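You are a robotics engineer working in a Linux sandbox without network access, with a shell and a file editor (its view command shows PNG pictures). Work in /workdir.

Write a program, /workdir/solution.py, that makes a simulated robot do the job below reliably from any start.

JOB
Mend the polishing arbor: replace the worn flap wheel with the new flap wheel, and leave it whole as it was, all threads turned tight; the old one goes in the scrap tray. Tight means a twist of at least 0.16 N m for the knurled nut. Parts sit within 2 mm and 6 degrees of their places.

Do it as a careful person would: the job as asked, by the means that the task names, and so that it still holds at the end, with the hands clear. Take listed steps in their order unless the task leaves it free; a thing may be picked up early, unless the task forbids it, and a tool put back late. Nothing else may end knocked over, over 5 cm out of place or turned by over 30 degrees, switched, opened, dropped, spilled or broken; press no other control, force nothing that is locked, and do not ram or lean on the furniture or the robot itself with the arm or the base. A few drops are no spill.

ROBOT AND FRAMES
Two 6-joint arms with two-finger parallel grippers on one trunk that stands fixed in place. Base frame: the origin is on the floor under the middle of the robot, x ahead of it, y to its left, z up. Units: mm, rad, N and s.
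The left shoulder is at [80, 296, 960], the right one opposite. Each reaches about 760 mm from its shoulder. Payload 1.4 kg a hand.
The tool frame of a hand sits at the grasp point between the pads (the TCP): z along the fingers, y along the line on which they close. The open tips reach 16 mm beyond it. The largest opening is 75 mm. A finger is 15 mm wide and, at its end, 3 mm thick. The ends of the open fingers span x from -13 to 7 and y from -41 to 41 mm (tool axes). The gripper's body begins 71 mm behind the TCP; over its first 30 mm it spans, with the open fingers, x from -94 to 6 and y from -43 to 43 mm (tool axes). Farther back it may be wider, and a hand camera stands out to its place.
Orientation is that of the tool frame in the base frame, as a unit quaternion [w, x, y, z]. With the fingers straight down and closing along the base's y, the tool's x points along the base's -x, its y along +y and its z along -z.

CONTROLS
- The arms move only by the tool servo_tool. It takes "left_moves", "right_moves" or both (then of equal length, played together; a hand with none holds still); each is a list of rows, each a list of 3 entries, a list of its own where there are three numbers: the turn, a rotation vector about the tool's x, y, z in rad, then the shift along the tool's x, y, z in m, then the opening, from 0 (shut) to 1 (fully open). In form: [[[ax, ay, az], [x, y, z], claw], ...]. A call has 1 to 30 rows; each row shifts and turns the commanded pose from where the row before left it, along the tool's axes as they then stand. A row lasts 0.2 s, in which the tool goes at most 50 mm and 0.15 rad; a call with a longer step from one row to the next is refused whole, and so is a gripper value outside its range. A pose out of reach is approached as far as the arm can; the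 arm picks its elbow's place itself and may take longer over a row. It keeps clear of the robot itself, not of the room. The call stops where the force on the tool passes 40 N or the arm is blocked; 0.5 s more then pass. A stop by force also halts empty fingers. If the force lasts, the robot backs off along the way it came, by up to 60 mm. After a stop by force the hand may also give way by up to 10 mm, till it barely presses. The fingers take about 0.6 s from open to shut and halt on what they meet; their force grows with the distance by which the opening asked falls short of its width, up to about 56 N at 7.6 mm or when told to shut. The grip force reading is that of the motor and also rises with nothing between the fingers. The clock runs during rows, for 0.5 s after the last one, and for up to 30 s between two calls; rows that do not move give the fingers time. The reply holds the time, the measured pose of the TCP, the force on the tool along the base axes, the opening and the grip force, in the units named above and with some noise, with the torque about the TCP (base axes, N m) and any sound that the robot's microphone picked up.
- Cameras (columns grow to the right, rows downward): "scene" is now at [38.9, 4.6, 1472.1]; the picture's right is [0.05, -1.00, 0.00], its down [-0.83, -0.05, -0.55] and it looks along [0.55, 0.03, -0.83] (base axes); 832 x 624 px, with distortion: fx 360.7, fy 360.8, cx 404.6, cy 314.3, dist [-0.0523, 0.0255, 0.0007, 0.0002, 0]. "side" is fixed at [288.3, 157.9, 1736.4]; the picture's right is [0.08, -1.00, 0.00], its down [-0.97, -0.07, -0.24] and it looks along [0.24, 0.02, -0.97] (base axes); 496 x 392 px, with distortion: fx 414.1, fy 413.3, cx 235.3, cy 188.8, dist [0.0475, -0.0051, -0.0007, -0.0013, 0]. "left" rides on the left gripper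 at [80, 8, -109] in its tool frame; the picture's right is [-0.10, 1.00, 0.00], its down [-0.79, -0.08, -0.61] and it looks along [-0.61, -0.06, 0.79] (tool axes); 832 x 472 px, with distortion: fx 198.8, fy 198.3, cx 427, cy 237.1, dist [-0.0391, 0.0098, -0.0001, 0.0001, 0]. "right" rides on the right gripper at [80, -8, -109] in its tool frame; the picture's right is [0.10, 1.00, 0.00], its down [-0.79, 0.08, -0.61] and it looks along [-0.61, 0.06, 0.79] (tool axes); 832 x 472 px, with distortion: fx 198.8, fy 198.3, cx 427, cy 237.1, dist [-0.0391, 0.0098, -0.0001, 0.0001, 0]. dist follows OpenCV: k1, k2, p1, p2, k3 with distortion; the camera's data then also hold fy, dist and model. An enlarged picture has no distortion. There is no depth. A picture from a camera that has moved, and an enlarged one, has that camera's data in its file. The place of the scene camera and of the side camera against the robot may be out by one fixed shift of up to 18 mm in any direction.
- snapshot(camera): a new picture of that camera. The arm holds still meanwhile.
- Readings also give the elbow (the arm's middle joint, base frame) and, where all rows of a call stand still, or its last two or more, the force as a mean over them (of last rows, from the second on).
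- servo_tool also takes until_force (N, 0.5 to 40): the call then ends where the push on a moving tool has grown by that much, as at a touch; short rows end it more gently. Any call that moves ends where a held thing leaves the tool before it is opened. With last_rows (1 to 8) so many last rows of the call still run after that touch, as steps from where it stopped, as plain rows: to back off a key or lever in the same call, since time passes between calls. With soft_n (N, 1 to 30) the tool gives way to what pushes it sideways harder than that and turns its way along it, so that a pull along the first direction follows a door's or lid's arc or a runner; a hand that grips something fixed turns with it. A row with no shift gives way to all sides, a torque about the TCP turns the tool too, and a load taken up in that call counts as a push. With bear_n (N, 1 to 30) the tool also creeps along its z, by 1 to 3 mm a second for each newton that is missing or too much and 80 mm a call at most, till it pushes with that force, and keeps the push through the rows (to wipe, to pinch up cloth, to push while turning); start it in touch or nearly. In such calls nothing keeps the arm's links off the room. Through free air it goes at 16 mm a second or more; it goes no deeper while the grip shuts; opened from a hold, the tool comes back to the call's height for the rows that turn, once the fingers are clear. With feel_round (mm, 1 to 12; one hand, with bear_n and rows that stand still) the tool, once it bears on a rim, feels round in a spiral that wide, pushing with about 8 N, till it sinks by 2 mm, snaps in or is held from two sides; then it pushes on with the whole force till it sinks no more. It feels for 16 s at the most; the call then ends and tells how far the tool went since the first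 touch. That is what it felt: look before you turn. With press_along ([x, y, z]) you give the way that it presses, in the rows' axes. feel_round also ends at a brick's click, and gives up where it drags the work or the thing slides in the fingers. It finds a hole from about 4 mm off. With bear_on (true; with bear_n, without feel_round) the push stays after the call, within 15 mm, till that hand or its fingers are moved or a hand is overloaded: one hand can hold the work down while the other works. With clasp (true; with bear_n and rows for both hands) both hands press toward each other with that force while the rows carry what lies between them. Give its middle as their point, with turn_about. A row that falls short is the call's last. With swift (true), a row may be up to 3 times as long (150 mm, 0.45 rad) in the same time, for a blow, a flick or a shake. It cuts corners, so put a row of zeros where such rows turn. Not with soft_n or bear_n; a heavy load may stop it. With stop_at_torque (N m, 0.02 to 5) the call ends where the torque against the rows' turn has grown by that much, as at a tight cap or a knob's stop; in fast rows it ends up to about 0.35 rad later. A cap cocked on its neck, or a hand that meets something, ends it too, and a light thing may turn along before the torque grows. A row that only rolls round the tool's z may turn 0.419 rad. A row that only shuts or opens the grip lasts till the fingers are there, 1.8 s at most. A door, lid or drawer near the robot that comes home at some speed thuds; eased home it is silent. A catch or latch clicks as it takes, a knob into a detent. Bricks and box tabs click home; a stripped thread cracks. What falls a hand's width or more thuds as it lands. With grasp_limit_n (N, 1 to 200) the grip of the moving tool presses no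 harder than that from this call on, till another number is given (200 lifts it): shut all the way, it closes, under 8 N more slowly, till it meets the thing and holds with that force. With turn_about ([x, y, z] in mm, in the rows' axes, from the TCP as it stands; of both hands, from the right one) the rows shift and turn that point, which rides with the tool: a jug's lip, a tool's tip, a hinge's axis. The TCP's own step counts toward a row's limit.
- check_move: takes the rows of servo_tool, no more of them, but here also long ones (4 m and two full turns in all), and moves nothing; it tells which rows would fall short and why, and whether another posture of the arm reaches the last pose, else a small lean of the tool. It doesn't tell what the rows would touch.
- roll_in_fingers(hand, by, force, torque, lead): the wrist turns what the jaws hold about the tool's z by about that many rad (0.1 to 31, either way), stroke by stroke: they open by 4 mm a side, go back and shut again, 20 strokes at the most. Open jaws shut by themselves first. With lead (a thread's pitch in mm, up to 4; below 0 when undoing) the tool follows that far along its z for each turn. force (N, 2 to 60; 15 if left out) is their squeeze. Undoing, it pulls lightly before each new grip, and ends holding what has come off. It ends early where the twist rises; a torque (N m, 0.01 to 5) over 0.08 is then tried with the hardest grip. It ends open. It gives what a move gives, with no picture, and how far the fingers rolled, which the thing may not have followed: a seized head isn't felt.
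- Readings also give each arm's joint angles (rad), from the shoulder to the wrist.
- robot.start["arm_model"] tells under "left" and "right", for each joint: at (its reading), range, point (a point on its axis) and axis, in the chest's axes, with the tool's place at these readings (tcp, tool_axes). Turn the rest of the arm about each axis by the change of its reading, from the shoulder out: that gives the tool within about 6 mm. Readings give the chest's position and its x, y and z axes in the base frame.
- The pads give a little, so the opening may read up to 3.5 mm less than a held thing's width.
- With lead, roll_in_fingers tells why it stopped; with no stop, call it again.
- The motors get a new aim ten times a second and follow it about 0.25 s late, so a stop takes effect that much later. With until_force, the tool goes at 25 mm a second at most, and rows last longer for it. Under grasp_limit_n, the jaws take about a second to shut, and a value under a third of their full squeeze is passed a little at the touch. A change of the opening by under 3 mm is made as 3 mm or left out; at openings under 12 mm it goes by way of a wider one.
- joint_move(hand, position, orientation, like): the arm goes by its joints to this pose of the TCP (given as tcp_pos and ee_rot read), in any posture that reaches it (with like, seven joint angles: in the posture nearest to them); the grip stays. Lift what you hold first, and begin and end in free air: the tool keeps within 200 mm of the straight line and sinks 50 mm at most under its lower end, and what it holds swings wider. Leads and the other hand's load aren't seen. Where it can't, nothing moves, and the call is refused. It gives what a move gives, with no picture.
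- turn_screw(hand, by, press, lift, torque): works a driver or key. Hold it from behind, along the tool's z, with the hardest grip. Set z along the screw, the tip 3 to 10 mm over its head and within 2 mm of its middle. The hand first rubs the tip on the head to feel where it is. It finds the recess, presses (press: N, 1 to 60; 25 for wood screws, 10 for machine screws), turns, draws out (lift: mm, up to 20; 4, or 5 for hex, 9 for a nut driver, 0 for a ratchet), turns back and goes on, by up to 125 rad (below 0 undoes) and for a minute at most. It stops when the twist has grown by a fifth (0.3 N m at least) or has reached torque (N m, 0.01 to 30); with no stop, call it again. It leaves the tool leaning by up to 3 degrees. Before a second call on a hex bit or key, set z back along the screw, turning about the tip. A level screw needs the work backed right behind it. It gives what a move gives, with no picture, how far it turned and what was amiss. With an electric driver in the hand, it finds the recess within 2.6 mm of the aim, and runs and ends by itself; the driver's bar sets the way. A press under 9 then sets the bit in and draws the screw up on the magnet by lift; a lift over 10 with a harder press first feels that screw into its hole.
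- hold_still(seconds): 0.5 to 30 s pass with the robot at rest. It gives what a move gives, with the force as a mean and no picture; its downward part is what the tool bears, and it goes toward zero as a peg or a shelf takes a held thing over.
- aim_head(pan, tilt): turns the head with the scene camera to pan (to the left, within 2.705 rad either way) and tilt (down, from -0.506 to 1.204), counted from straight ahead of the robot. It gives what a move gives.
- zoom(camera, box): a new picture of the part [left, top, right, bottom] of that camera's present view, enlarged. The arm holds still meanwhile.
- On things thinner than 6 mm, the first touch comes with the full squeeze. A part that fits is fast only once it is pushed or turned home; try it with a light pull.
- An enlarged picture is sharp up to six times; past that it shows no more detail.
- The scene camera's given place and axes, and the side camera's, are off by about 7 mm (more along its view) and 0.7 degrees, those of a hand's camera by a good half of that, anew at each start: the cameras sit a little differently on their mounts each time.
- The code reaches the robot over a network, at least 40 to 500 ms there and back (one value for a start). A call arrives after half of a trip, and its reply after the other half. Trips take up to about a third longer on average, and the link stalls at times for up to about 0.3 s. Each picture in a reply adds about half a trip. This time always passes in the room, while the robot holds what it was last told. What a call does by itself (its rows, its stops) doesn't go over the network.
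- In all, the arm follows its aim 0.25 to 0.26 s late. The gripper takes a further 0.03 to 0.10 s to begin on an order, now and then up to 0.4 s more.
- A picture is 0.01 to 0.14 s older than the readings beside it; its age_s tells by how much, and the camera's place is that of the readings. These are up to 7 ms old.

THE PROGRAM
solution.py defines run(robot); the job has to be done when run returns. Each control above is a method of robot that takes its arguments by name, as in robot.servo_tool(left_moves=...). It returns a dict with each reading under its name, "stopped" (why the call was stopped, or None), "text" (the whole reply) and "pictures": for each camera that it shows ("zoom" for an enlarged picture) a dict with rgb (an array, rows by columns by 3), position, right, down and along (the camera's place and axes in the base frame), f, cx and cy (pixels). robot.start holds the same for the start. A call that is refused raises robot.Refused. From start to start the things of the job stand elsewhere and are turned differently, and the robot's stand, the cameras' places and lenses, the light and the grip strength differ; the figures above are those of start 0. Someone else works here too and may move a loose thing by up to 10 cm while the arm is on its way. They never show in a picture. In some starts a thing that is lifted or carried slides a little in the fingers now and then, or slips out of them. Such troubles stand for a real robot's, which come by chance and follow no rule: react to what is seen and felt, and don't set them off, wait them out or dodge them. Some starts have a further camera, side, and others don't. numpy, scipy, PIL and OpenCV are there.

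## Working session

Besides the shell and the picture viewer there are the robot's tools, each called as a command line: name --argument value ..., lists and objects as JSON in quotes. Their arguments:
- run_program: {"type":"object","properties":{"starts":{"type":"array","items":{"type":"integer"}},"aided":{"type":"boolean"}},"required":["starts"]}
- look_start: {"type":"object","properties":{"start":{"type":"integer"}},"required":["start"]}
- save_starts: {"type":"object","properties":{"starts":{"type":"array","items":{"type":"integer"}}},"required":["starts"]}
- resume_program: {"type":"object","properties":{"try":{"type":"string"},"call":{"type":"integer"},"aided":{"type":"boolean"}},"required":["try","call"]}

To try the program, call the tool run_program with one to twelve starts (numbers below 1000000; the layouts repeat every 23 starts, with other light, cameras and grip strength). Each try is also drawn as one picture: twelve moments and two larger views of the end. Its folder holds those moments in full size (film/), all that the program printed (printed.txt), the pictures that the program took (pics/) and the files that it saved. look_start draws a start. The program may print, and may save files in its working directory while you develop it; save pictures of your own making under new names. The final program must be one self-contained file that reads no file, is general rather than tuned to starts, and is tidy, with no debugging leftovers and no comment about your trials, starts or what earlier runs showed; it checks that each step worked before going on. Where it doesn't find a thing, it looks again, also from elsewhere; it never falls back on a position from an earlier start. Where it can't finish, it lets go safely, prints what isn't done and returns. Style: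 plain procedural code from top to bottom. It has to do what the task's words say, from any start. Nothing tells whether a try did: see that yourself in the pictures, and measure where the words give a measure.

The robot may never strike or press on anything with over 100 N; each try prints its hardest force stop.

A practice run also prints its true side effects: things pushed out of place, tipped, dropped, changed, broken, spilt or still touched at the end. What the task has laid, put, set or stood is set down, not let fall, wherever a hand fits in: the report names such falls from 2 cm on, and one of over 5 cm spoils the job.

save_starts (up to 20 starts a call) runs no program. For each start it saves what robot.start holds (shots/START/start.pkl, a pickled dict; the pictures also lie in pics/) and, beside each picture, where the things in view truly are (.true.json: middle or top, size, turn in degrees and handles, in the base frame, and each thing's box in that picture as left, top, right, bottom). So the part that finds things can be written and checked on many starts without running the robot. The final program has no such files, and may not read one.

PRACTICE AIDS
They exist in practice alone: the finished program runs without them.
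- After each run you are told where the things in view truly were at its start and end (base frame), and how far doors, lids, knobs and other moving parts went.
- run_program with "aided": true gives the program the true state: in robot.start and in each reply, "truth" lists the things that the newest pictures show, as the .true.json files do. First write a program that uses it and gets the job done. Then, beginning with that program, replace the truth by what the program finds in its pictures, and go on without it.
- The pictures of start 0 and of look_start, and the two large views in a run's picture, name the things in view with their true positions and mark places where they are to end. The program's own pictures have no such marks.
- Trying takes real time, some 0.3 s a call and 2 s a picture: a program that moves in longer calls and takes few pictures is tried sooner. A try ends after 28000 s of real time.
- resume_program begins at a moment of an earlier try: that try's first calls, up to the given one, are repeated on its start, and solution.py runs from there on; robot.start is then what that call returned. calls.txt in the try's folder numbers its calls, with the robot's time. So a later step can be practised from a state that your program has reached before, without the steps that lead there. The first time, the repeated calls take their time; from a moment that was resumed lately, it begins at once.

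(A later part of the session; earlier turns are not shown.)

run_program --starts '[0,6,5,9]' --aided true

```text
start 0: the program crashed; ended at 211 s after 64 calls; force stops 0; side effects: arbor nut is still touched; picture: runs/016_start0/film.png
truly, at the start (base frame, mm): polishing arbor middle [451.0, 165.0, 804.0], turned -92.0 degrees; new flap wheel middle [591.0, 58.0, 755.0], turned 146.0 degrees; fleece wheel middle [451.0, 165.0, 832.0], turned -92.0 degrees; arbor flange middle [451.0, 165.0, 847.0], turned -92.0 degrees; knurled nut middle [451.0, 165.0, 861.0], turned -92.0 degrees; worn flap wheel middle [451.0, 165.0, 807.0], turned -92.0 degrees; scrap tray top [535.0, -110.0, 744.0], turned -90.0 degrees; scrap tray middle [535.0, -110.0, 757.0], turned -90.0 degrees; small flap wheel middle [555.0, -260.0, 750.0], turned -103.0 degrees
truly, at the end (base frame, mm): polishing arbor middle [439.0, 170.0, 804.0], turned -87.0 degrees; new flap wheel middle [591.0, 58.0, 755.0], turned 146.0 degrees; fleece wheel middle [439.0, 170.0, 832.0], turned -86.0 degrees; arbor flange middle [439.0, 170.0, 847.0], turned -86.0 degrees; knurled nut middle [439.0, 170.0, 869.0], turned 37.0 degrees; worn flap wheel middle [439.0, 170.0, 807.0], turned -86.0 degrees; scrap tray top [535.0, -110.0, 744.0], turned -90.0 degrees; scrap tray middle [535.0, -110.0, 757.0], turned -90.0 degrees; leaflet middle [825.0, 158.0, 873.0], turned -91.0 degrees; polishing compound bar middle [475.0, 580.0, 750.0], turned -79.0 degrees
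Traceback (most recent call last):
  File "solution.py", line 883, in run
    undo_nut(L)
    ~~~~~~~~^^^
  File "solution.py", line 835, in undo_nut
    see_arbor(hand, 5)
    ~~~~~~~~~^^^^^^^^^
  File "solution.py", line 626, in see_arbor
    raise Slip('the arbor is not where it was')
<run_path>.Slip: the arbor is not where it was

start 6: the program crashed; ended at 226 s after 78 calls; force stops 0; side effects: none; picture: runs/016_start6/film.png
truly, at the start (base frame, mm): polishing arbor middle [516.0, 34.0, 804.0], turned -77.0 degrees; new flap wheel middle [471.0, 253.0, 755.0], turned 8.0 degrees; fleece wheel middle [516.0, 34.0, 832.0], turned -77.0 degrees; arbor flange middle [516.0, 34.0, 847.0], turned -77.0 degrees; knurled nut middle [516.0, 34.0, 861.0], turned -77.0 degrees; worn flap wheel middle [516.0, 34.0, 807.0], turned -77.0 degrees; scrap tray top [485.0, -310.0, 744.0], turned -90.0 degrees; polishing compound bar middle [425.0, 380.0, 750.0], turned -79.0 degrees; scrap tray middle [485.0, -310.0, 757.0], turned -90.0 degrees
truly, at the end (base frame, mm): polishing arbor middle [511.0, 37.0, 804.0], turned -78.0 degrees; new flap wheel middle [471.0, 253.0, 755.0], turned 8.0 degrees; fleece wheel middle [511.0, 37.0, 832.0], turned -78.0 degrees; arbor flange middle [511.0, 37.0, 847.0], turned -78.0 degrees; knurled nut middle [511.0, 37.0, 870.0], turned 153.0 degrees; worn flap wheel middle [511.0, 37.0, 807.0], turned -78.0 degrees; scrap tray top [485.0, -310.0, 744.0], turned -90.0 degrees; leaflet middle [775.0, -66.0, 873.0], turned -74.0 degrees; scrap tray middle [485.0, -310.0, 757.0], turned -90.0 degrees; polishing compound bar middle [425.0, 380.0, 750.0], turned -79.0 degrees; small flap wheel middle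 [505.0, -460.0, 750.0], turned -103.0 degrees
Traceback (most recent call last):
  File "solution.py", line 883, in run
    undo_nut(L)
    ~~~~~~~~^^^
  File "solution.py", line 830, in undo_nut
    glide(hand, raised(pose_of(hand), 10), step=5)
    ~~~~~^^^^^^^^^^^^^^^^^^^^^^^^^^^^^^^^^^^^^^^^^
  File "solution.py", line 407, in glide
    play(hand, leading(hand, way[1:]))
    ~~~~^^^^^^^^^^^^^^^^^^^^^^^^^^^^^^
  File "solution.py", line 357, in play
    raise Slip(reply['stopped'])
<run_path>.Slip: stopped in row 2 (left hand): the held thing left the tool; the commanded pose is now the measured one

start 5: the program crashed; ended at 237 s after 80 calls; force stops 0; side effects: arbor nut is still touched; picture: runs/016_start5/film.png
truly, at the start (base frame, mm): polishing arbor middle [366.0, 136.0, 804.0], turned -34.0 degrees; new flap wheel middle [470.0, -5.0, 755.0], turned -124.0 degrees; fleece wheel middle [366.0, 136.0, 832.0], turned -34.0 degrees; arbor flange middle [366.0, 136.0, 847.0], turned -34.0 degrees; knurled nut middle [366.0, 136.0, 861.0], turned -34.0 degrees; worn flap wheel middle [366.0, 136.0, 807.0], turned -34.0 degrees; scrap tray top [385.0, -260.0, 744.0], turned -90.0 degrees; polishing compound bar middle [325.0, 430.0, 750.0], turned -79.0 degrees; scrap tray middle [385.0, -260.0, 757.0], turned -90.0 degrees
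truly, at the end (base frame, mm): polishing arbor middle [344.0, 141.0, 804.0], turned -30.0 degrees; new flap wheel middle [470.0, -5.0, 755.0], turned -124.0 degrees; fleece wheel middle [344.0, 141.0, 832.0], turned -29.0 degrees; arbor flange middle [344.0, 141.0, 847.0], turned -29.0 degrees; knurled nut middle [342.0, 139.0, 890.0], turned -29.0 degrees; worn flap wheel middle [344.0, 141.0, 807.0], turned -29.0 degrees; scrap tray top [385.0, -260.0, 744.0], turned -90.0 degrees; polishing compound bar middle [325.0, 430.0, 750.0], turned -79.0 degrees; small flap wheel middle [405.0, -410.0, 750.0], turned -103.0 degrees; scrap tray middle [385.0, -260.0, 757.0], turned -90.0 degrees; leaflet middle [696.0, -73.0, 873.0], turned -102.0 degrees
Traceback (most recent call last):
  File "solution.py", line 894, in run
    put_down(L, spot)
    ~~~~~~~~^^^^^^^^^
  File "solution.py", line 673, in put_down
    yaw, _ = choose_pose(hand, foot, lambda yaw, _: holding_pose(hand, foot, yaw))
    ^^^^^^
TypeError: cannot unpack non-iterable NoneType object

start 9: the program crashed; ended at 215 s after 74 calls; force stops 0; side effects: arbor nut is still touched; picture: runs/016_start9/film.png
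truly, at the start (base frame, mm): polishing arbor middle [524.0, 196.0, 804.0], turned -78.0 degrees; new flap wheel middle [663.0, 216.0, 755.0], turned -91.0 degrees; fleece wheel middle [524.0, 196.0, 832.0], turned -78.0 degrees; arbor flange middle [524.0, 196.0, 847.0], turned -78.0 degrees; knurled nut middle [524.0, 196.0, 861.0], turned -78.0 degrees; worn flap wheel middle [524.0, 196.0, 807.0], turned -78.0 degrees; scrap tray top [585.0, -160.0, 744.0], turned -90.0 degrees; polishing compound bar middle [525.0, 530.0, 750.0], turned -79.0 degrees; scrap tray middle [585.0, -160.0, 757.0], turned -90.0 degrees
truly, at the end (base frame, mm): polishing arbor middle [488.0, 198.0, 804.0], turned -76.0 degrees; new flap wheel middle [663.0, 216.0, 755.0], turned -91.0 degrees; fleece wheel middle [487.0, 198.0, 832.0], turned -76.0 degrees; arbor flange middle [487.0, 198.0, 847.0], turned -76.0 degrees; knurled nut middle [488.0, 198.0, 870.0], turned 161.0 degrees; worn flap wheel middle [487.0, 198.0, 807.0], turned -76.0 degrees; scrap tray top [585.0, -160.0, 744.0], turned -90.0 degrees; leaflet middle [856.0, 174.0, 873.0], turned -80.0 degrees; polishing compound bar middle [525.0, 530.0, 750.0], turned -79.0 degrees; scrap tray middle [585.0, -160.0, 757.0], turned -90.0 degrees
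Traceback (most recent call last):
  File "solution.py", line 883, in run
    undo_nut(L)
    ~~~~~~~~^^^
  File "solution.py", line 835, in undo_nut
    see_arbor(hand, 5)
    ~~~~~~~~~^^^^^^^^^
  File "solution.py", line 626, in see_arbor
    raise Slip('the arbor is not where it was')
<run_path>.Slip: the arbor is not where it was
```

```bash
cd /workdir; ls; cat build.sh lg.sh; cat head.py; cat arm.py
```

```text
__pycache__
arm.py
arm_old.py
build.sh
dbg.py
dev.py
exp.py
exp2.py
exp3.py
exp4.py
exp5.py
eyes.py
head.py
job.py
kin.py
lg.sh
lib0.py
log.txt
models.py
mont.py
off.py
pics
runs
shots
solution.py
start0
summ.py
t1.py
t2.py
t3.py
t4.py
t5.py
t6.py
t7.py
v
vf.py
vis.py
#!/bin/bash
cat head.py vis.py <(echo; echo) models.py <(echo; echo) arm.py eyes.py dev.py "$@" > solution.py; python3 -m py_compile solution.py
#!/bin/bash
d=$(ls -d runs/*${1} | tail -1); sed "s/{'left_mean.*//; s/polishing //; s/knurled //; s/  */ /g; s/\[ /[/g" $d/log.txt
"""Replace the worn flap wheel of the polishing arbor.  Units: mm, rad, N; base frame unless noted."""
import cv2
import numpy as np
from scipy.spatial.transform import Rotation as Rot

UP = np.array([0.0, 0.0, 1.0])


class Trouble(Exception):
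    """The job cannot go on."""


class Slip(Exception):
    """A step did not work and may be tried anew."""


# ---------------------------------------------------------------- arms

JOINTS = [0, 1, 3, 4, 5, 6]
PLAY = np.array([4.5, 14, 12, 8, 5, 5]) * 1e-3      # how far friction lets each joint trail its aim
STIFFNESS = np.array([80, 80, 80, 10, 10, 10.0])  # N m / rad
S = {}                                            # the robot, its hands and what is known of the things


def new_hand(name):
    start = S['robot'].start
    model, picture = start['arm_model'][name], start['pictures'][name]
    chest = np.array(start['chest position'], float)
    hand = {'name': name, 'claw': 1.0, 'skew': np.eye(3), 'shift': np.zeros(3), 'sag': np.zeros(3), 'held': None,
            'zero': np.array(model['at'])[JOINTS], 'range': np.array(model['range'])[JOINTS],
            'points': np.array(model['point'])[JOINTS] + chest, 'axes': unit(np.array(model['axis'])[JOINTS]),
            'tcp0': np.array(model['tcp']) + chest,
            'tool0': Rot.from_matrix(np.transpose(model['tool_axes'])).as_matrix()}
    take_readings(hand, start)
    view = make_view(picture)
    hand['aim'] = hand['read']
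    hand['lens'] = hand['read'][1].T @ (view['at'] - hand['read'][0]), view['axes'] @ hand['read'][1]
    return hand


def take_readings(hand, reply):
    name = hand['name']
    w, x, y, z = reply[name + '_ee_rot']
    hand['read'] = np.array(reply[name + '_tcp_pos'], float), Rot.from_quat([x, y, z, w]).as_matrix()
    hand['q'] = np.array(reply[name + '_joint angles'], float)[JOINTS]
    hand['width'] = reply[name + '_width']
    hand['moment'] = np.array(reply[name + '_moment'], float)
    hand['force'] = np.array(reply[name + '_ft_force'], float)


def pose_of(hand):
    """Where the hand is: its reading, less the skew that its camera has shown."""
    return hand['read'][0], hand['skew'] @ hand['read'][1]


def angle_between(a, b):
    return Rot.from_matrix(b @ a.T).as_rotvec()


def leaning(yaw, tilt):
    """Tool axes with the jaws level and the fingers leaning out by tilt toward the heading yaw."""
    return turn([0, 0, yaw]) @ turn([0, -tilt, 0]) @ np.diag([-1.0, 1.0, -1.0])


def heading(hand, point):
    return np.arctan2(point[1] - hand['points'][0][1], point[0] - hand['points'][0][0])


def forward(hand, q):
    """Tool position, tool axes and Jacobian at these joint angles."""
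    steps = Rot.from_rotvec(hand['axes'] * (q - hand['zero'])[:, None]).as_matrix()
    rot, shift, axes, points = np.eye(3), np.zeros(3), [], []
    for step, axis, point in zip(steps, hand['axes'], hand['points']):
        axes.append(rot @ axis)
        points.append(rot @ point + shift)
        shift = shift + rot @ (point - step @ point)
        rot = rot @ step
    tcp = rot @ hand['tcp0'] + shift
    return tcp, rot @ hand['tool0'], np.vstack([np.cross(axes, tcp - points).T, np.transpose(axes)])


def inverse(hand, pose, q=None):
    """Joint angles for a pose as it would read, or None where the arm does not get there."""
    q = (hand['q'] if q is None else q).copy()
    for _ in range(30):
        tcp, rot, jacobian = forward(hand, q)
        error = np.r_[pose[0] - tcp, angle_between(rot, pose[1]) * 200]
        if np.linalg.norm(error) < 0.02:
            return q
        jacobian[3:] *= 200
        step = np.linalg.solve(jacobian.T @ jacobian + 9 * np.eye(6), jacobian.T @ error)
        q += step * min(1, 0.4 / abs(step).max())
    return None


def in_reach(hand, pose, bend=0.85):
    """Whether the pose leaves each joint some room and the elbow some bend."""
    q = inverse(hand, (pose[0], hand['skew'].T @ pose[1]), hand['zero'])
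    return q is not None and q[2] > bend and bool(
        (q > hand['range'][:, 0] + 0.1).all() and (q < hand['range'][:, 1] - 0.1).all())


def between(start, end, step=45.0, swing=0.14):
    """Poses along the straight way from one pose to another."""
    rotation = angle_between(start[1], end[1])
    count = int(max(1, np.ceil(np.linalg.norm(end[0] - start[0]) / step), np.ceil(np.linalg.norm(rotation) / swing)))
    return [(start[0] + (end[0] - start[0]) * k / count, turn(rotation * k / count) @ start[1])
            for k in range(1, count + 1)]


def play(hand, aims):
    """Send aims, each a pose as it would read, or a number for the opening."""
    rows = []
    for aim in aims:
        if np.isscalar(aim):
            hand['claw'] = float(aim)
            rows.append([[0, 0, 0], [0, 0, 0], hand['claw']])
            continue
        for position, rot in between(hand['aim'], aim, 49, 0.149):
            before, facing = hand['aim']
            rows.append([Rot.from_matrix(facing.T @ rot).as_rotvec().tolist(),
                         (facing.T @ (position - before) / 1000).tolist(), hand['claw']])
            hand['aim'] = position, rot
    for first in range(0, len(rows), 30):
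        reply = S['robot'].servo_tool(**{hand['name'] + '_moves': rows[first:first + 30]})
        take_readings(hand, reply)
        trace(hand, reply)
        if reply['stopped']:
            hand['claw'] = rows[first][2]
            rebase(hand)
            raise Slip(reply['stopped'])


def rebase(hand):
    """Make the commanded pose that which the hand reads."""
    position, rot = hand['read']
    x, y, z, w = Rot.from_matrix(rot).as_quat()
    reply = S['robot'].joint_move(hand=hand['name'], position=position.tolist(), orientation=[w, x, y, z],
                                  like=np.insert(hand['q'], 2, 0).tolist())
    hand['aim'], hand['sag'] = (position, rot), np.zeros(3)
    take_readings(hand, reply)
    trace(hand, reply)


def joints_at(hand, pose, q=None):
    q = inverse(hand, pose, q)
    if q is None:
        raise Trouble('a pose is out of reach')
    return q


def aim_for(hand, q):
    position, rot = forward(hand, q)[:2]
    return position - hand['sag'], rot


def leading(hand, poses, force=0.0):
    """Aims that take the hand through poses against the joints' friction while it presses down with a force."""
    q, lead, aims = joints_at(hand, hand['read']), np.zeros(6), []
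    for pose in poses:
        before, q = q, joints_at(hand, pose, q)
        lead = np.clip(lead + 3 * (q - before), -PLAY, PLAY)
        load = forward(hand, q)[2].T @ [0, 0, -force / 1000, 0, 0, 0]
        aims.append(aim_for(hand, q + lead + load / STIFFNESS))
    return aims


def as_read(hand, pose):
    return pose[0], hand['skew'].T @ pose[1]


def raised(pose, height):
    return pose[0] + height * UP, pose[1]


def glide(hand, *poses, step=12.0):
    """Go straight from pose to pose."""
    way = [hand['read']]
    for pose in poses:
        way += between(way[-1], as_read(hand, pose), step, 0.12)
    play(hand, leading(hand, way[1:]))


def ease(hand, pose, step=3.0):
    """Go a short way with a dying shiver in the joints, which frees them of their friction."""
    way = between(hand['read'], as_read(hand, pose), step)
    shiver = np.r_[np.full(len(way) - 1, 1.5), np.linspace(1.9, 0.7, 10), 0]
    way += way[-1:] * 10
    play(hand, [aim_for(hand, joints_at(hand, there) + (-1) ** k * shiver[k] * PLAY * [1, 1, -1, 1, 1, 1])
                for k, there in enumerate(way)])


def settle(hand, pose, across=1.2, high=1.5):
    """Bring the hand to a pose in free air by its readings."""
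    if np.linalg.norm(pose[0] - hand['read'][0]) > 12:
        glide(hand, pose)
    for _ in range(4):
        left = pose[0] - hand['read'][0]
        note('    left', left, np.degrees(angle_between(pose_of(hand)[1], pose[1])), 'sag', hand['sag'])
        if (np.hypot(*left[:2]) < across and abs(left[2]) < high
                and np.linalg.norm(angle_between(pose_of(hand)[1], pose[1])) < 0.03):
            return
        ease(hand, pose, 6.0)
        hand['sag'] = hand['sag'] + 0.7 * np.clip(hand['read'][0] - pose[0], -4, 4)


def let_go(hand, claw):
    """Take the load off the joints and open."""
    slack = aim_for(hand, joints_at(hand, hand['read']))
    play(hand, [slack, slack, claw])
    hand['held'] = None
```

```bash
cd /workdir; cat job.py
```

```text
# ---------------------------------------------------------------- getting about

# Balls (x, y, z, radius in the tool frame) that cover the open fingers, the gripper's body and the camera.
BALLS = np.array([[0, 42, 5, 12], [0, -42, 5, 12], [-15, 45, -35, 24], [-15, -45, -35, 24],
                  [-20, 30, -90, 35], [-20, -30, -90, 35], [-70, 30, -90, 35], [-70, -30, -90, 35],
                  [85, 0, -118, 32], [45, 0, -135, 28]], float)
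TILTS = (0.44, 0.52, 0.61, 0.7, 0.78, 0.87, 0.95)
HOVER = 50.0


def grasp_pose(foot, tips, yaw, tilt):
    """The pose with the pads on either side of an upright axis and the fingertips so far above its foot."""
    out = np.array([np.cos(yaw), np.sin(yaw), 0])
    return foot + (tips + 15 * np.cos(tilt) + 7 * np.sin(tilt)) * UP - 9 * np.sin(tilt) * out, leaning(yaw, tilt)


def holding_pose(hand, foot, yaw):
    """The pose that has the held part upright with its foot at a place."""
    _, grip, axis = hand['held']
    rot = leaning(yaw, np.arctan2(-axis[0], -axis[2]))
    rot = turn(np.cross(rot @ axis, UP)) @ rot
    return foot - rot @ grip, rot


def arbor_pose(height, swing=0.0):
    return grasp_pose(S['arbor'], height, S['yaw'] + swing, S['tilt'])


def room_beside_arbor(hand, pose):
    """The least gap between the arbor and the hand with what it holds."""
    top = SHAFT + 11 * ('nut' in S['on'])
    centres = pose[0] + BALLS[:, :3] @ pose[1].T - S['arbor']
    gaps = np.hypot(np.maximum(np.hypot(*centres[:, :2].T) - 30, 0), np.maximum(centres[:, 2] - top, 0)) - BALLS[:, 3]
    if not hand['held']:
        return gaps.min()
    foot = pose[0] + pose[1] @ hand['held'][1] - S['arbor']
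    return min(gaps.min(), max(np.hypot(*foot[:2]) - 64, foot[2] - top))


def choose_pose(hand, foot, pose_at, tilts=(None,)):
    """The yaw and tilt in which the hand best gets down to a foot on the table, or None."""
    options = [(abs(swing) + 0.26 * rank, heading(hand, foot) + swing, tilt)
               for swing in np.arange(-7, 8) * 0.15 for rank, tilt in enumerate(tilts)]
    for _, yaw, tilt in sorted(options):
        pose = pose_at(yaw, tilt)
        if (room_beside_arbor(hand, pose) > 20 and pose[0][2] + pose[1][2] @ [97, 0, -96] > foot[2] + 10
                and in_reach(hand, pose) and in_reach(hand, raised(pose, HOVER + 20), 0.7)):
            return yaw, tilt
    return None


def travel(hand, goal):
    """Go to a pose: straight where the way is clear, else over the top of the arbor."""
    start = pose_of(hand)
    level = S['arbor'][2] + SHAFT + 55
    way = [goal]
    least = min(15, room_beside_arbor(hand, start), room_beside_arbor(hand, goal)) - 3
    if not all(room_beside_arbor(hand, pose) > least for pose in between(start, goal, 10)):
        way = [overhead(hand, start, level), overhead(hand, goal, level), goal]
    glide(hand, *way, step=28)


def overhead(hand, pose, level):
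    """A pose above another at a level, drawn in toward the shoulder as far as the reach demands."""
    pose = raised(pose, max(level - pose[0][2], 0))
    inward = unit((hand['points'][0] - pose[0]) * [1, 1, 0])
    for _ in range(8):
        if in_reach(hand, pose, 0.7):
            break
        pose = pose[0] + 10 * inward, pose[1]
    return pose


def rest(hand):
    """Take the hand out of the way and out of the scene camera's view."""
    spot = np.array([230, 470 * np.sign(hand['points'][0][1]), 1040.0])
    glide(hand, overhead(hand, pose_of(hand), TABLE + SHAFT + 55), (spot, leaning(heading(hand, spot), 0.3)), step=42)


# ---------------------------------------------------------------- seeing with the hand

def held_pose(hand):
    here, facing = pose_of(hand)
    return here + facing @ hand['held'][1], facing @ hand['held'][2]


def see_arbor(hand, across=6.0):
    """Find the arbor anew, the nut's rise on it, and from its lean the hand's skew."""
    model = arbor_model([name for name in S['on'] if name != 'nut'])
    others = solids_of(PARTS[hand['held'][0]], *held_pose(hand)) if hand['held'] else []
    if 'nut' in S['on']:
        others += solids_of(PARTS['nut'], S['arbor'] + (PARTS['nut']['seat'] + S['rise']) * UP, UP)
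    view = hand_view(hand, box_of(model, S['arbor'], UP) + [S['arbor'] + 145 * UP], 20)
    foot, axis, share = fit_model(view, model, S['arbor'], UP, across, across, 0.08, others)
    foot, axis, share = fit_model(view, model, foot, axis, 0, across, 0.08, others)
    if share < 0.45:
        raise Slip('the arbor is not where it was')
    if 'nut' in S['on']:
        seat = foot + PARTS['nut']['seat'] * axis
        nut, _, share = fit_model(view, PARTS['nut'], seat + S['rise'] * axis, axis, 3, 2)
        sight = nut + 8 * axis - view['at']
        S['rise'] = np.linalg.lstsq(np.c_[axis, sight], nut - seat, rcond=None)[0][0]
        note('nut rise', S['rise'], 'off', nut - seat - S['rise'] * axis, share)
    fix, here = turn(np.cross(axis, UP)), pose_of(hand)[0]
    hand['skew'] = fix @ hand['skew']
    S['arbor'] = here + fix @ (foot - here)
    note('arbor', S['arbor'], 'skew', np.degrees(angle_between(np.eye(3), hand['skew'])))


def see_part(hand, name, foot, across):
    view = hand_view(hand, box_of(PARTS[name], foot, UP), 12 + across)
    foot, axis, share = fit_model(view, PARTS[name], foot, UP, across, min(across, 12), 0.04)
    if share < 0.4:
        raise Slip('the %s is not where it was' % name)
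    return foot


def see_held(hand):
    """Find how the held part sits in the fingers."""
    name, (here, facing) = hand['held'][0], pose_of(hand)
    view = hand_view(hand, box_of(PARTS[name], *held_pose(hand)), 12)
    foot, axis, share = fit_model(view, PARTS[name], *held_pose(hand), 6, 4, 0.06)
    hand['held'] = name, facing.T @ (foot - here), facing.T @ axis
    note('held', *hand['held'])


# ---------------------------------------------------------------- parts

def hold(hand, name, foot):
    """Check by the fingers' width that they have the part, and note how it sits in them."""
    if abs(hand['width'] + 1 - PARTS[name]['width']) > 5:
        raise Slip('the fingers missed the %s' % name)
    here, facing = pose_of(hand)
    hand['held'] = name, facing.T @ (foot - here) * [1, 0, 1], facing.T @ UP


def opening_for(name):
    return min(1.0, (PARTS[name]['width'] + 22) / 75)


def put_down(hand, foot):
    """Set the held part down with its foot at this place."""
    name = hand['held'][0]
    yaw, _ = choose_pose(hand, foot, lambda yaw, _: holding_pose(hand, foot, yaw))
    pose = holding_pose(hand, foot, yaw)
    travel(hand, raised(pose, HOVER))
    for depth in (6, 14, 22):
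        glide(hand, raised(pose, -depth), step=10)
        if hand['read'][0][2] - pose[0][2] + depth > 4:
            break
    S['lying'][name] = held_pose(hand)[0]
    let_go(hand, opening_for(name))
    glide(hand, raised(pose_of(hand), HOVER + 10))
    note('put', name, S['lying'][name]); tr(name)


def pick_up(hand, name):
    part, foot = PARTS[name], S['lying'][name]
    lean = choose_pose(hand, foot, lambda *lean: grasp_pose(foot, part['tips'], *lean), [t for t in TILTS if t >= S['tilt']])
    note('pick', name, lean)
    play(hand, [1.0])
    travel(hand, grasp_pose(foot, HOVER + 10, *lean))
    tr(name)
    foot = see_part(hand, name, foot, 25)
    glide(hand, grasp_pose(foot, part['height'] + 8, *lean))
    foot = see_part(hand, name, foot, 6)
    settle(hand, grasp_pose(foot, part['tips'], *lean), 2)
    play(hand, [0.0])
    hold(hand, name, foot)
    del S['lying'][name]
    glide(hand, raised(pose_of(hand), HOVER))
    tr(name)


def draw_off(hand, name, seat):
    glide(hand, raised(pose_of(hand), SHAFT + 14 - seat), step=7)
    S['on'].remove(name)
    tr(name, 'arbor')
    see_held(hand)


def take_off(hand, name):
    """Take the top part off the shaft."""
    part = PARTS[name]
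    play(hand, [1.0])
    travel(hand, arbor_pose(SHAFT + 20))
    see_arbor(hand, 10)
    glide(hand, arbor_pose(part['seat'] + part['height'] + 5))
    see_arbor(hand, 4)
    settle(hand, arbor_pose(part['seat'] + part['tips']))
    play(hand, [0.0])
    hold(hand, name, S['arbor'] + part['seat'] * UP)
    tr(name, 'arbor')
    see_held(hand)
    draw_off(hand, name, part['seat'])


def thread_on(hand, depth):
    """Bring the held part over the shaft and so far down onto it."""
    name = hand['held'][0]

    def over(height):
        return holding_pose(hand, S['arbor'] + height * UP, S['yaw'])
    see_held(hand)
    travel(hand, over(SHAFT + 18))
    see_arbor(hand, 10)
    for _ in range(4):
        see_held(hand)
        for _ in range(3):
            settle(hand, over(SHAFT + 6), 0.7, 2.5)
            see_arbor(hand, 4)
            miss = held_pose(hand)[0] - S['arbor']
            note('miss', miss, np.degrees(held_pose(hand)[1][:2])); tr(name, 'arbor')
            if np.hypot(*miss[:2]) < 1.0:
                break
        ease(hand, over(SHAFT - depth), 1.5)
        see_arbor(hand, 4)
        see_held(hand)
        miss = held_pose(hand)[0] - S['arbor']
        note('down', miss, np.degrees(held_pose(hand)[1][:2])); tr(name, 'arbor')
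        if miss[2] < SHAFT - 3:
            return
        glide(hand, over(SHAFT + 8))
    raise Trouble('the %s does not go onto the shaft' % name)


def put_on(hand):
    name = hand['held'][0]
    thread_on(hand, 8)
    glide(hand, holding_pose(hand, S['arbor'] + (PARTS[name]['seat'] + 4) * UP, S['yaw']), step=7)
    tr(name, 'arbor')
    ease(hand, holding_pose(hand, S['arbor'] + (PARTS[name]['seat'] - 3) * UP, S['yaw']))
    tr(name, 'arbor')
    let_go(hand, 1.0)
    S['on'].append(name)
    glide(hand, raised(pose_of(hand), SHAFT + 15 - PARTS[name]['seat']))
    see_arbor(hand)
    tr(name, 'arbor')


# ---------------------------------------------------------------- the nut

def plan_strokes(hand):
    """Choose the hand's lean at the arbor and the widest swing about it that the arm can make."""
    S['yaw'] = heading(hand, S['arbor'])
    options = [(1.6 * tilt - swing, swing, tilt) for swing in (1.05, 0.9, 0.75, 0.6, 0.45) for tilt in TILTS]
    for _, S['swing'], S['tilt'] in sorted(options):
        if all(in_reach(hand, arbor_pose(SHAFT + 20, side * S['swing']), 0.9) for side in (-1, 0, 1)):
            return
    raise Trouble('the arbor is out of reach')


def swing_to(hand, goal, pose_at, force=0.0, before=(), step=0.13):
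    angles = np.linspace(S['angle'], goal, int(abs(goal - S['angle']) / step) + 2)
    S['angle'] = goal
    play(hand, [*before, *leading(hand, [pose_at(angle) for angle in angles], force)])


def gauge_strokes(hand, sides):
    """See from the middle and both ends of the swing how far the hand is off its readings."""
    seen = []
    for side in sides:
        swing_to(hand, side * S['swing'], lambda angle: as_read(hand, arbor_pose(SHAFT + 18, angle)))
        see_arbor(hand, 12)
        seen.append(np.r_[S['arbor'], angle_between(np.eye(3), hand['skew'])])
    S['gauge'] = np.polyfit(sides, seen, 2)
    note('gauge', S['gauge'] * [1, 1, 1, 57, 57, 57])


def stroke_poses(hand, height):
    """For each angle of the swing the pose, as it reads, that has the fingertips at a height on the arbor."""
    now = np.r_[S['arbor'], angle_between(np.eye(3), hand['skew'])] - np.polyval(S['gauge'], S['angle'] / S['swing'])

    def pose_at(angle):
        seen = now + np.polyval(S['gauge'], angle / S['swing'])
        position, rot = grasp_pose(seen[:3], height, S['yaw'] + angle, S['tilt'])
        return position, turn(-seen[3:]) @ rot
    return pose_at


def start_stroke(hand):
    """Bring the open fingers to either side of the nut."""
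    height = PARTS['nut']['seat'] + S['rise'] + PARTS['nut']['tips']
    settle(hand, arbor_pose(height, S['angle']), 2, 2)
    return stroke_poses(hand, height)


def swing_back(hand, goal, pose_at):
    slack = aim_for(hand, joints_at(hand, pose_at(S['angle'])))
    swing_to(hand, goal, pose_at, before=[slack, slack, 0.62])


def undo_nut(hand):
    for count in range(70):
        pose_at = start_stroke(hand)
        swing_to(hand, S['swing'], pose_at, 18 if count == 0 else 7, before=[0.0])
        tr('nut', 'arbor')
        if S['rise'] > 8.0:
            play(hand, leading(hand, [pose_at(S['angle'])] * 2))
            low = hand['read'][0][2]
            glide(hand, raised(pose_of(hand), 10), step=5)
            note('lift test', hand['read'][0][2] - low); tr('nut', 'arbor')
            if hand['read'][0][2] - low > 6:
                break
        swing_back(hand, -S['swing'], pose_at)
        see_arbor(hand, 5)
    seen = np.polyval(S['gauge'], 1) - np.polyval(S['gauge'], -1)
    S['arbor'], hand['skew'] = S['arbor'] + seen[:3], turn(seen[3:]) @ hand['skew']
    hold(hand, 'nut', S['arbor'] + (122 + hand['read'][0][2] - low) * UP)
    draw_off(hand, 'nut', 122 + hand['read'][0][2] - low)
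    S['angle'] = 0.0


def screw_nut(hand):
    thread_on(hand, 8)
    S['on'].append('nut'); S['rise'] = 9.0
    checkpoint('nuton', hand)
    pose_at = stroke_poses(hand, 122 + 4)
    shift = hand['read'][0] - pose_at(0)[0]; note('first stroke shift', shift)
    swing_to(hand, -S['swing'], lambda a: (pose_at(a)[0] + shift[2] * UP, pose_at(a)[1]), 7)
    hand['held'] = None
    for count in range(30):
        tr('nut', 'arbor')
        swing_back(hand, S['swing'], pose_at)
        see_arbor(hand, 5)
        pose_at = start_stroke(hand)
        if S['rise'] > 1.5:
            swing_to(hand, -S['swing'], pose_at, 7, before=[0.0])
            continue
        play(hand, [0.0])
        for goal in np.linspace(S['swing'], -S['swing'], int(2 * S['swing'] / 0.25) + 1)[1:]:
            swing_to(hand, goal, pose_at, 20)
            tr('nut', 'arbor')
            if hand['moment'][2] > 0.3:
                swing_back(hand, S['angle'], pose_at)
                glide(hand, raised(pose_of(hand), 40))
                see_arbor(hand, 8)
                return


def run(robot):
    S.update(robot=robot, on=['worn wheel', 'fleece wheel', 'flange', 'nut'], rise=0.0, lying={}, angle=0.0)
    L, R = new_hand('left'), new_hand('right')
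    trace(L, robot.start)
    S['arbor'] = np.r_[TRUTH['polishing arbor']['centre'][:2], TABLE]
    S['lying']['new wheel'] = np.r_[TRUTH['new flap wheel']['centre'][:2], TABLE]
    tray = np.array(TRUTH['scrap tray']['centre'])
    rest(R)
    plan_strokes(L); note('plan', S['yaw'], S['tilt'], S['swing'])
    travel(L, overhead(L, arbor_pose(SHAFT + 45), 0))
    find_fingers(L)
    see_arbor(L, 20)
    gauge_strokes(L, (1, 0, -1))
    undo_nut(L)
    checkpoint('nutfree', L, R)
    spots = []
    for x, y, _ in sorted([(x, y, np.hypot(x, y)) for x in range(-90, 41, 10) for y in range(-260, 301, 10)], key=lambda p: p[2]):
        p = S['arbor'] * [1, 1, 0] + [x, y, TABLE]
        if np.hypot(x, y) > 110 and np.hypot(*(p - tray)[:2]) > 160 and all(np.hypot(*(p - o)[:2]) > 95 for o in spots + list(S['lying'].values())) and choose_pose(L, p, lambda *lean: grasp_pose(p, 2, *lean), [S['tilt']]):
            spots.append(p)
            if len(spots) == 4: break
    note('spots', spots)
    for name, spot in zip(['nut', 'flange', 'fleece wheel', 'worn wheel'], spots):
        if name != 'nut': take_off(L, name)
        put_down(L, spot)
    checkpoint('bare', L, R)
    rest(L); whole = make_view(robot.snapshot(camera='scene')['pictures']['scene']); enlarge('scene', whole, [p + [x, y, 0] for p in spots + [S['arbor'] + 100 * UP] for x in (-60, 60) for y in (-60, 60)])
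    for name in ['new wheel', 'fleece wheel', 'flange']:
        pick_up(L, name)
        put_on(L)
    checkpoint('stacked', L, R)
    pick_up(L, 'nut')
    screw_nut(L)
    rest(L)
```

```bash
cd /workdir; cat vis.py models.py
```

```text
# ---------------------------------------------------------------- outlines in pictures

# Weights on the logarithms of red, green and blue; each is higher inside an outline than outside.
PAINTS = {'dark': (-.33, -.34, -.33), 'light': (.2, .8, 0), 'green': (-1, 1, 0), 'grey': (1, -1, 0),
          'warm': (.7, 0, -.7), 'any': (0, 0, 0)}


def unit(v):
    return v / np.linalg.norm(v, axis=-1, keepdims=True)


def turn(vector):
    return Rot.from_rotvec(vector).as_matrix()


def project(view, points):
    d = (points - view['at']) @ view['axes'].T
    return view['centre'] + view['f'] * d[..., :2] / np.maximum(d[..., 2:], 1.0)


def ray(view, pixels):
    d = (np.asarray(pixels, float) - view['centre']) / view['f']
    return np.concatenate([d, np.ones_like(d[..., :1])], -1) @ view['axes']


def make_view(picture):
    rgb = cv2.GaussianBlur(picture['rgb'].astype(np.float32), (0, 0), 0.8)
    return {'at': np.array(picture['position'], float), 'f': float(picture['f']), 'rgb': rgb,
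            'axes': Rot.from_matrix([picture['right'], picture['down'], picture['along']]).as_matrix(),
            'centre': np.array([picture['cx'], picture['cy']], float)}


def hidden(points, eye, solids):
    """Which points lie behind one of the solids, each (foot, axis, radius, height)."""
    out = np.zeros(len(points), bool)
    for foot, axis, radius, height in solids:
        a, d = points - foot, eye - points
        az, dz = a @ axis, d @ axis
        dz = np.where(abs(dz) < 1e-6, 1e-6, dz)
        a, d = a - az[:, None] * axis, d - dz[:, None] * axis
        ends = np.sort([(0.1 - az) / dz, (height - 0.1 - az) / dz], axis=0)
        lo, hi = np.maximum(ends[0], 0), np.minimum(ends[1], 1)
        t = np.clip(-(a * d).sum(1) / ((d * d).sum(1) + 1e-9), lo, np.maximum(lo, hi))
        out |= (hi > lo) & (np.linalg.norm(a + t[:, None] * d, axis=1) < radius - 0.3)
    return out


def solids_of(model, foot, axis):
    return [(foot + lo[1] * axis, axis, min(lo[0], hi[0]), hi[1] - lo[1])
            for profile, _ in model['hulls'] for lo, hi in zip(profile, profile[1:])]


def outline(model, foot, axis, view, others=()):
    """Visible points of a round model, each with a point along the outline and one outside of it."""
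    height = (view['at'] - foot) @ axis
    near = view['at'] - foot - height * axis
    away = np.linalg.norm(near)
    near = near / away
    lines = [((r, z, 0), (r, z, np.pi), paint) for r, z, paint in model['rings']]
    for profile, paint in model['hulls']:
        angle = 0.0 if height > profile[0][1] else np.pi
        for (r0, z0), (r1, z1) in zip(profile, profile[1:]):
            graze = np.arccos(np.clip((r0 + (r1 - r0) / (z1 - z0) * (height - z0)) / away, -1, 1))
            lines.append(((r0, z0, angle), (r0, z0, graze), paint))
            if 0 < graze < np.pi:
                lines.append(((r0, z0, graze), (r1, z1, graze), paint))
            angle = graze
        lines.append(((*profile[-1], angle), (*profile[-1], np.pi * (height > profile[-1][1])), paint))
    rows, paints, names = [], [], []
    for first, last, paint in lines:
        span = np.subtract(last, first)
        count = int(np.hypot(span[1], first[0] * span[2]) / min(1.5, first[0] / 6))
        if paint is None or not count:
            continue
        r, z, angle = (first + np.outer((np.arange(count) + 0.5) / count, span)).T
        for side in (np.cross(axis, near), np.cross(near, axis)):
            out = np.outer(np.cos(angle), near) + np.outer(np.sin(angle), side)
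            point = foot + r[:, None] * out + np.outer(z, axis)
            along = unit(span[0] * out + span[1] * axis + span[2] * np.cross(axis, out))
            rows.append(np.stack([point, point + 0.1 * along, point + 0.1 * out], 1))
            paints += [PAINTS[paint]] * count
            names += ['%g,%g%s' % (first[0], first[1], '|' if span[1] else '')] * count
    rows, paints, names = np.concatenate(rows), np.array(paints, np.float32), np.array(names)
    seen = ~hidden(rows[:, 0], view['at'], solids_of(model, foot, axis) + list(others))
    return rows[seen], paints[seen], names[seen]


def normals_of(view, rows):
    pixels = project(view, rows)
    along = unit(pixels[:, 1] - pixels[:, 0])
    normal = along[:, ::-1] * [1, -1]
    return pixels[:, 0], normal * np.where((normal * (pixels[:, 2] - pixels[:, 0])).sum(1) < 0, -1, 1)[:, None]


def edge_profiles(view, pixels, normal, paints, reach):
    """Strength, 0 to 1, of the expected edge at each whole pixel within reach along each normal."""
    steps = np.arange(-reach - 4, reach + 5)
    values = 0
    for slide in (-1.5, 0, 1.5):
        at = (pixels + slide * normal[:, ::-1] * [1, -1])[:, None] + steps[:, None] * normal[:, None]
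        at = at.astype(np.float32)
        values = values + cv2.remap(view['rgb'], at[..., 0], at[..., 1], cv2.INTER_LINEAR,
                                    borderMode=cv2.BORDER_REPLICATE) / 3
    level = cv2.blur(values, (9, 1), borderType=cv2.BORDER_REPLICATE) + 8
    fall = (values[:, :-2] - values[:, 2:]) / level[:, 1:-1]
    drop = np.where(paints.any(1)[:, None], (fall * paints[:, None]).sum(2), abs(fall).mean(2))
    drop = np.maximum(drop, 0)
    return (drop / (drop + 0.12))[:, 3:-3]


def usable(view, pixels):
    height, width = view['rgb'].shape[:2]
    ok = (pixels > 3).all(1) & (pixels < [width - 4, height - 4]).all(1)
    if 'covered' in view:
        at = np.clip(pixels, 0, [width - 1, height - 1]).astype(int)
        ok &= view['covered'][at[:, 1], at[:, 0]] == 0
    return ok


def pixel_shifts(view, points, normal):
    """Pixels along each normal for a millimetre of each point along x, y and z."""
    base = project(view, points)
    return np.stack([((project(view, points + e) - base) * normal).sum(1) * 10 for e in np.eye(3) * 0.1], 1)


def best_shift(view, rows, paints, across, deep):
    """The shift, up to so many mm across and along the line of sight, that lays the outline on edges."""
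    middle = rows[:, 0].mean(0)
    sight = middle - view['at']
    scale = view['f'] / (sight @ view['axes'][2])
    reach = int(across * scale * 1.42) + 3
    shrink = max(1.0, reach / 20)
    grid = np.arange(-across * scale, across * scale + 0.1, shrink * 1.2)
    grid = np.stack(np.meshgrid(grid, grid), -1).reshape(-1, 2)
    best = (-1.0, np.zeros(3))
    for depth in np.linspace(-deep, deep, 2 * int(deep / np.linalg.norm(sight) / 0.025) + 3):
        shift = depth * unit(sight)
        pixels, normal = normals_of(view, rows + shift)
        ok = usable(view, pixels)
        if ok.sum() < 10:
            continue
        profiles = edge_profiles(view, pixels[ok], normal[ok], paints[ok], reach)
        profiles = cv2.dilate(profiles, np.ones((1, 2 * int(shrink / 2) + 1), np.uint8))
        scores = profiles[np.arange(ok.sum()), np.rint(grid @ normal[ok].T).astype(int) + reach].mean(1)
        if scores.max() > best[0]:
            move = grid[scores.argmax()] * ((sight + shift) @ view['axes'][2]) / view['f']
            best = (scores.max(), shift + move @ view['axes'][:2])
    return best[1]


def edge_offsets(view, rows, paints, width):
    """Offset and strength of the likeliest edge near each outline point."""
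    pixels, normal = normals_of(view, rows)
    reach = int(2.5 * width) + 2
    profiles = edge_profiles(view, pixels, normal, paints, reach)
    steps = np.arange(1 - reach, reach)
    left, mid, right = profiles[:, :-2], profiles[:, 1:-1], profiles[:, 2:]
    peaks = np.where((mid >= left) & (mid > right), mid, 0)
    pick = np.arange(len(rows)), (peaks * np.exp(-0.5 * (steps / width) ** 2)).argmax(1)
    fine = 0.5 * (right[pick] - left[pick]) / np.maximum(2 * mid[pick] - left[pick] - right[pick], 1e-6)
    ok = usable(view, pixels)
    return steps[pick[1]] + np.clip(fine, -0.5, 0.5), peaks[pick] * ok, normal, ok


def fit(view, shape, foot, axis, across=6.0, deep=6.0, lean=0.0):
    """Lay shape(foot, axis) on the picture's edges; lean is how far, in rad, its axis may be off.

    Returns the foot, the axis and the share of the outline that lies on an edge."""
    foot, axis = np.array(foot, float), unit(np.array(axis, float))
    rows, paints = shape(foot, axis)[:2]
    if len(rows) < 10:
        return foot, axis, 0.0
    if across:
        foot = foot + best_shift(view, rows, paints, across, deep)
    guess, start = axis, foot
    for width in (6, 5, 4, 3, 2.5, 2, 1.5, 1.5, 1.5):
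        rows, paints = shape(foot, axis)[:2]
        if len(rows) < 10:
            return foot, axis, 0.0
        offset, strength, normal, ok = edge_offsets(view, rows, paints, width)
        middle = rows[:, 0].mean(0)
        shifts = pixel_shifts(view, rows[:, 0], normal)
        design = np.hstack([shifts, np.cross(rows[:, 0] - middle, shifts)])
        prior = np.r_[np.full(3, 1 / max(deep, 1.0) ** 2), np.full(3, 1 / max(lean, 1e-5) ** 2)] * 4
        pull = np.r_[start - foot, np.cross(axis, guess)]
        step = np.zeros(6)
        for _ in range(4):
            weight = strength ** 2 / (1 + ((offset - design @ step) / (0.5 * width)) ** 2)
            step = np.linalg.solve(design.T * weight @ design + np.diag(prior),
                                   design.T @ (weight * offset) + prior * pull)
        foot = middle + step[:3] + turn(step[3:]) @ (foot - middle)
        axis = turn(step[3:]) @ axis
    hits = (abs(offset - design @ step) < 1.3) & (strength > 0.25)
    return foot, axis, hits.sum() / max(ok.sum(), 0.4 * len(ok), 10)
# ---------------------------------------------------------------- the things

def disc(radius, height, bevel, z=0):
    return [(radius - bevel, z), (radius, z + bevel), (radius, z + height - bevel), (radius - bevel, z + height)]


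TABLE, SHAFT = 740.0, 127.0
BODY = {'hulls': [(disc(36, 12, 1), 'dark'), ([(15, 12), (15, 46)], None), ([(20, 46), (20, 52)], None),
                  ([(5, 52), (5, SHAFT)], 'any')], 'rings': []}
PARTS = {
    'nut': {'hulls': [(disc(15, 16, 1), 'warm')], 'rings': [(6.2, 16, 'any')],
            'width': 30, 'height': 16, 'seat': 113, 'tips': 4},
    'flange': {'hulls': [(disc(20, 11, 0.6), 'grey')], 'rings': [],
               'width': 40, 'height': 11, 'seat': 102, 'tips': 2},
    'fleece wheel': {'hulls': [(disc(27.7, 20, 1.6), 'green')], 'rings': [],
                     'width': 56, 'height': 20, 'seat': 82, 'tips': 5},
    'worn wheel': {'hulls': [([(27.5, 0), (27.5, 30)], 'dark')], 'rings': [],
                   'width': 56, 'height': 30, 'seat': 52, 'tips': 7},
    'new wheel': {'hulls': [([(27.7, 0), (27.7, 30)], 'dark')], 'rings': [(17, 30, 'light'), (6.2, 30, 'dark')],
                  'width': 56, 'height': 30, 'seat': 52, 'tips': 7}}


def arbor_model(names):
    """The arbor with these parts on it."""
    parts = [(BODY, 0)] + [(PARTS[name], PARTS[name]['seat']) for name in names]
    return {'hulls': [([(r, z + lift) for r, z in profile], paint)
                      for part, lift in parts for profile, paint in part['hulls']],
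            'rings': [(r, z + lift, paint) for part, lift in parts for r, z, paint in part['rings']]}
```

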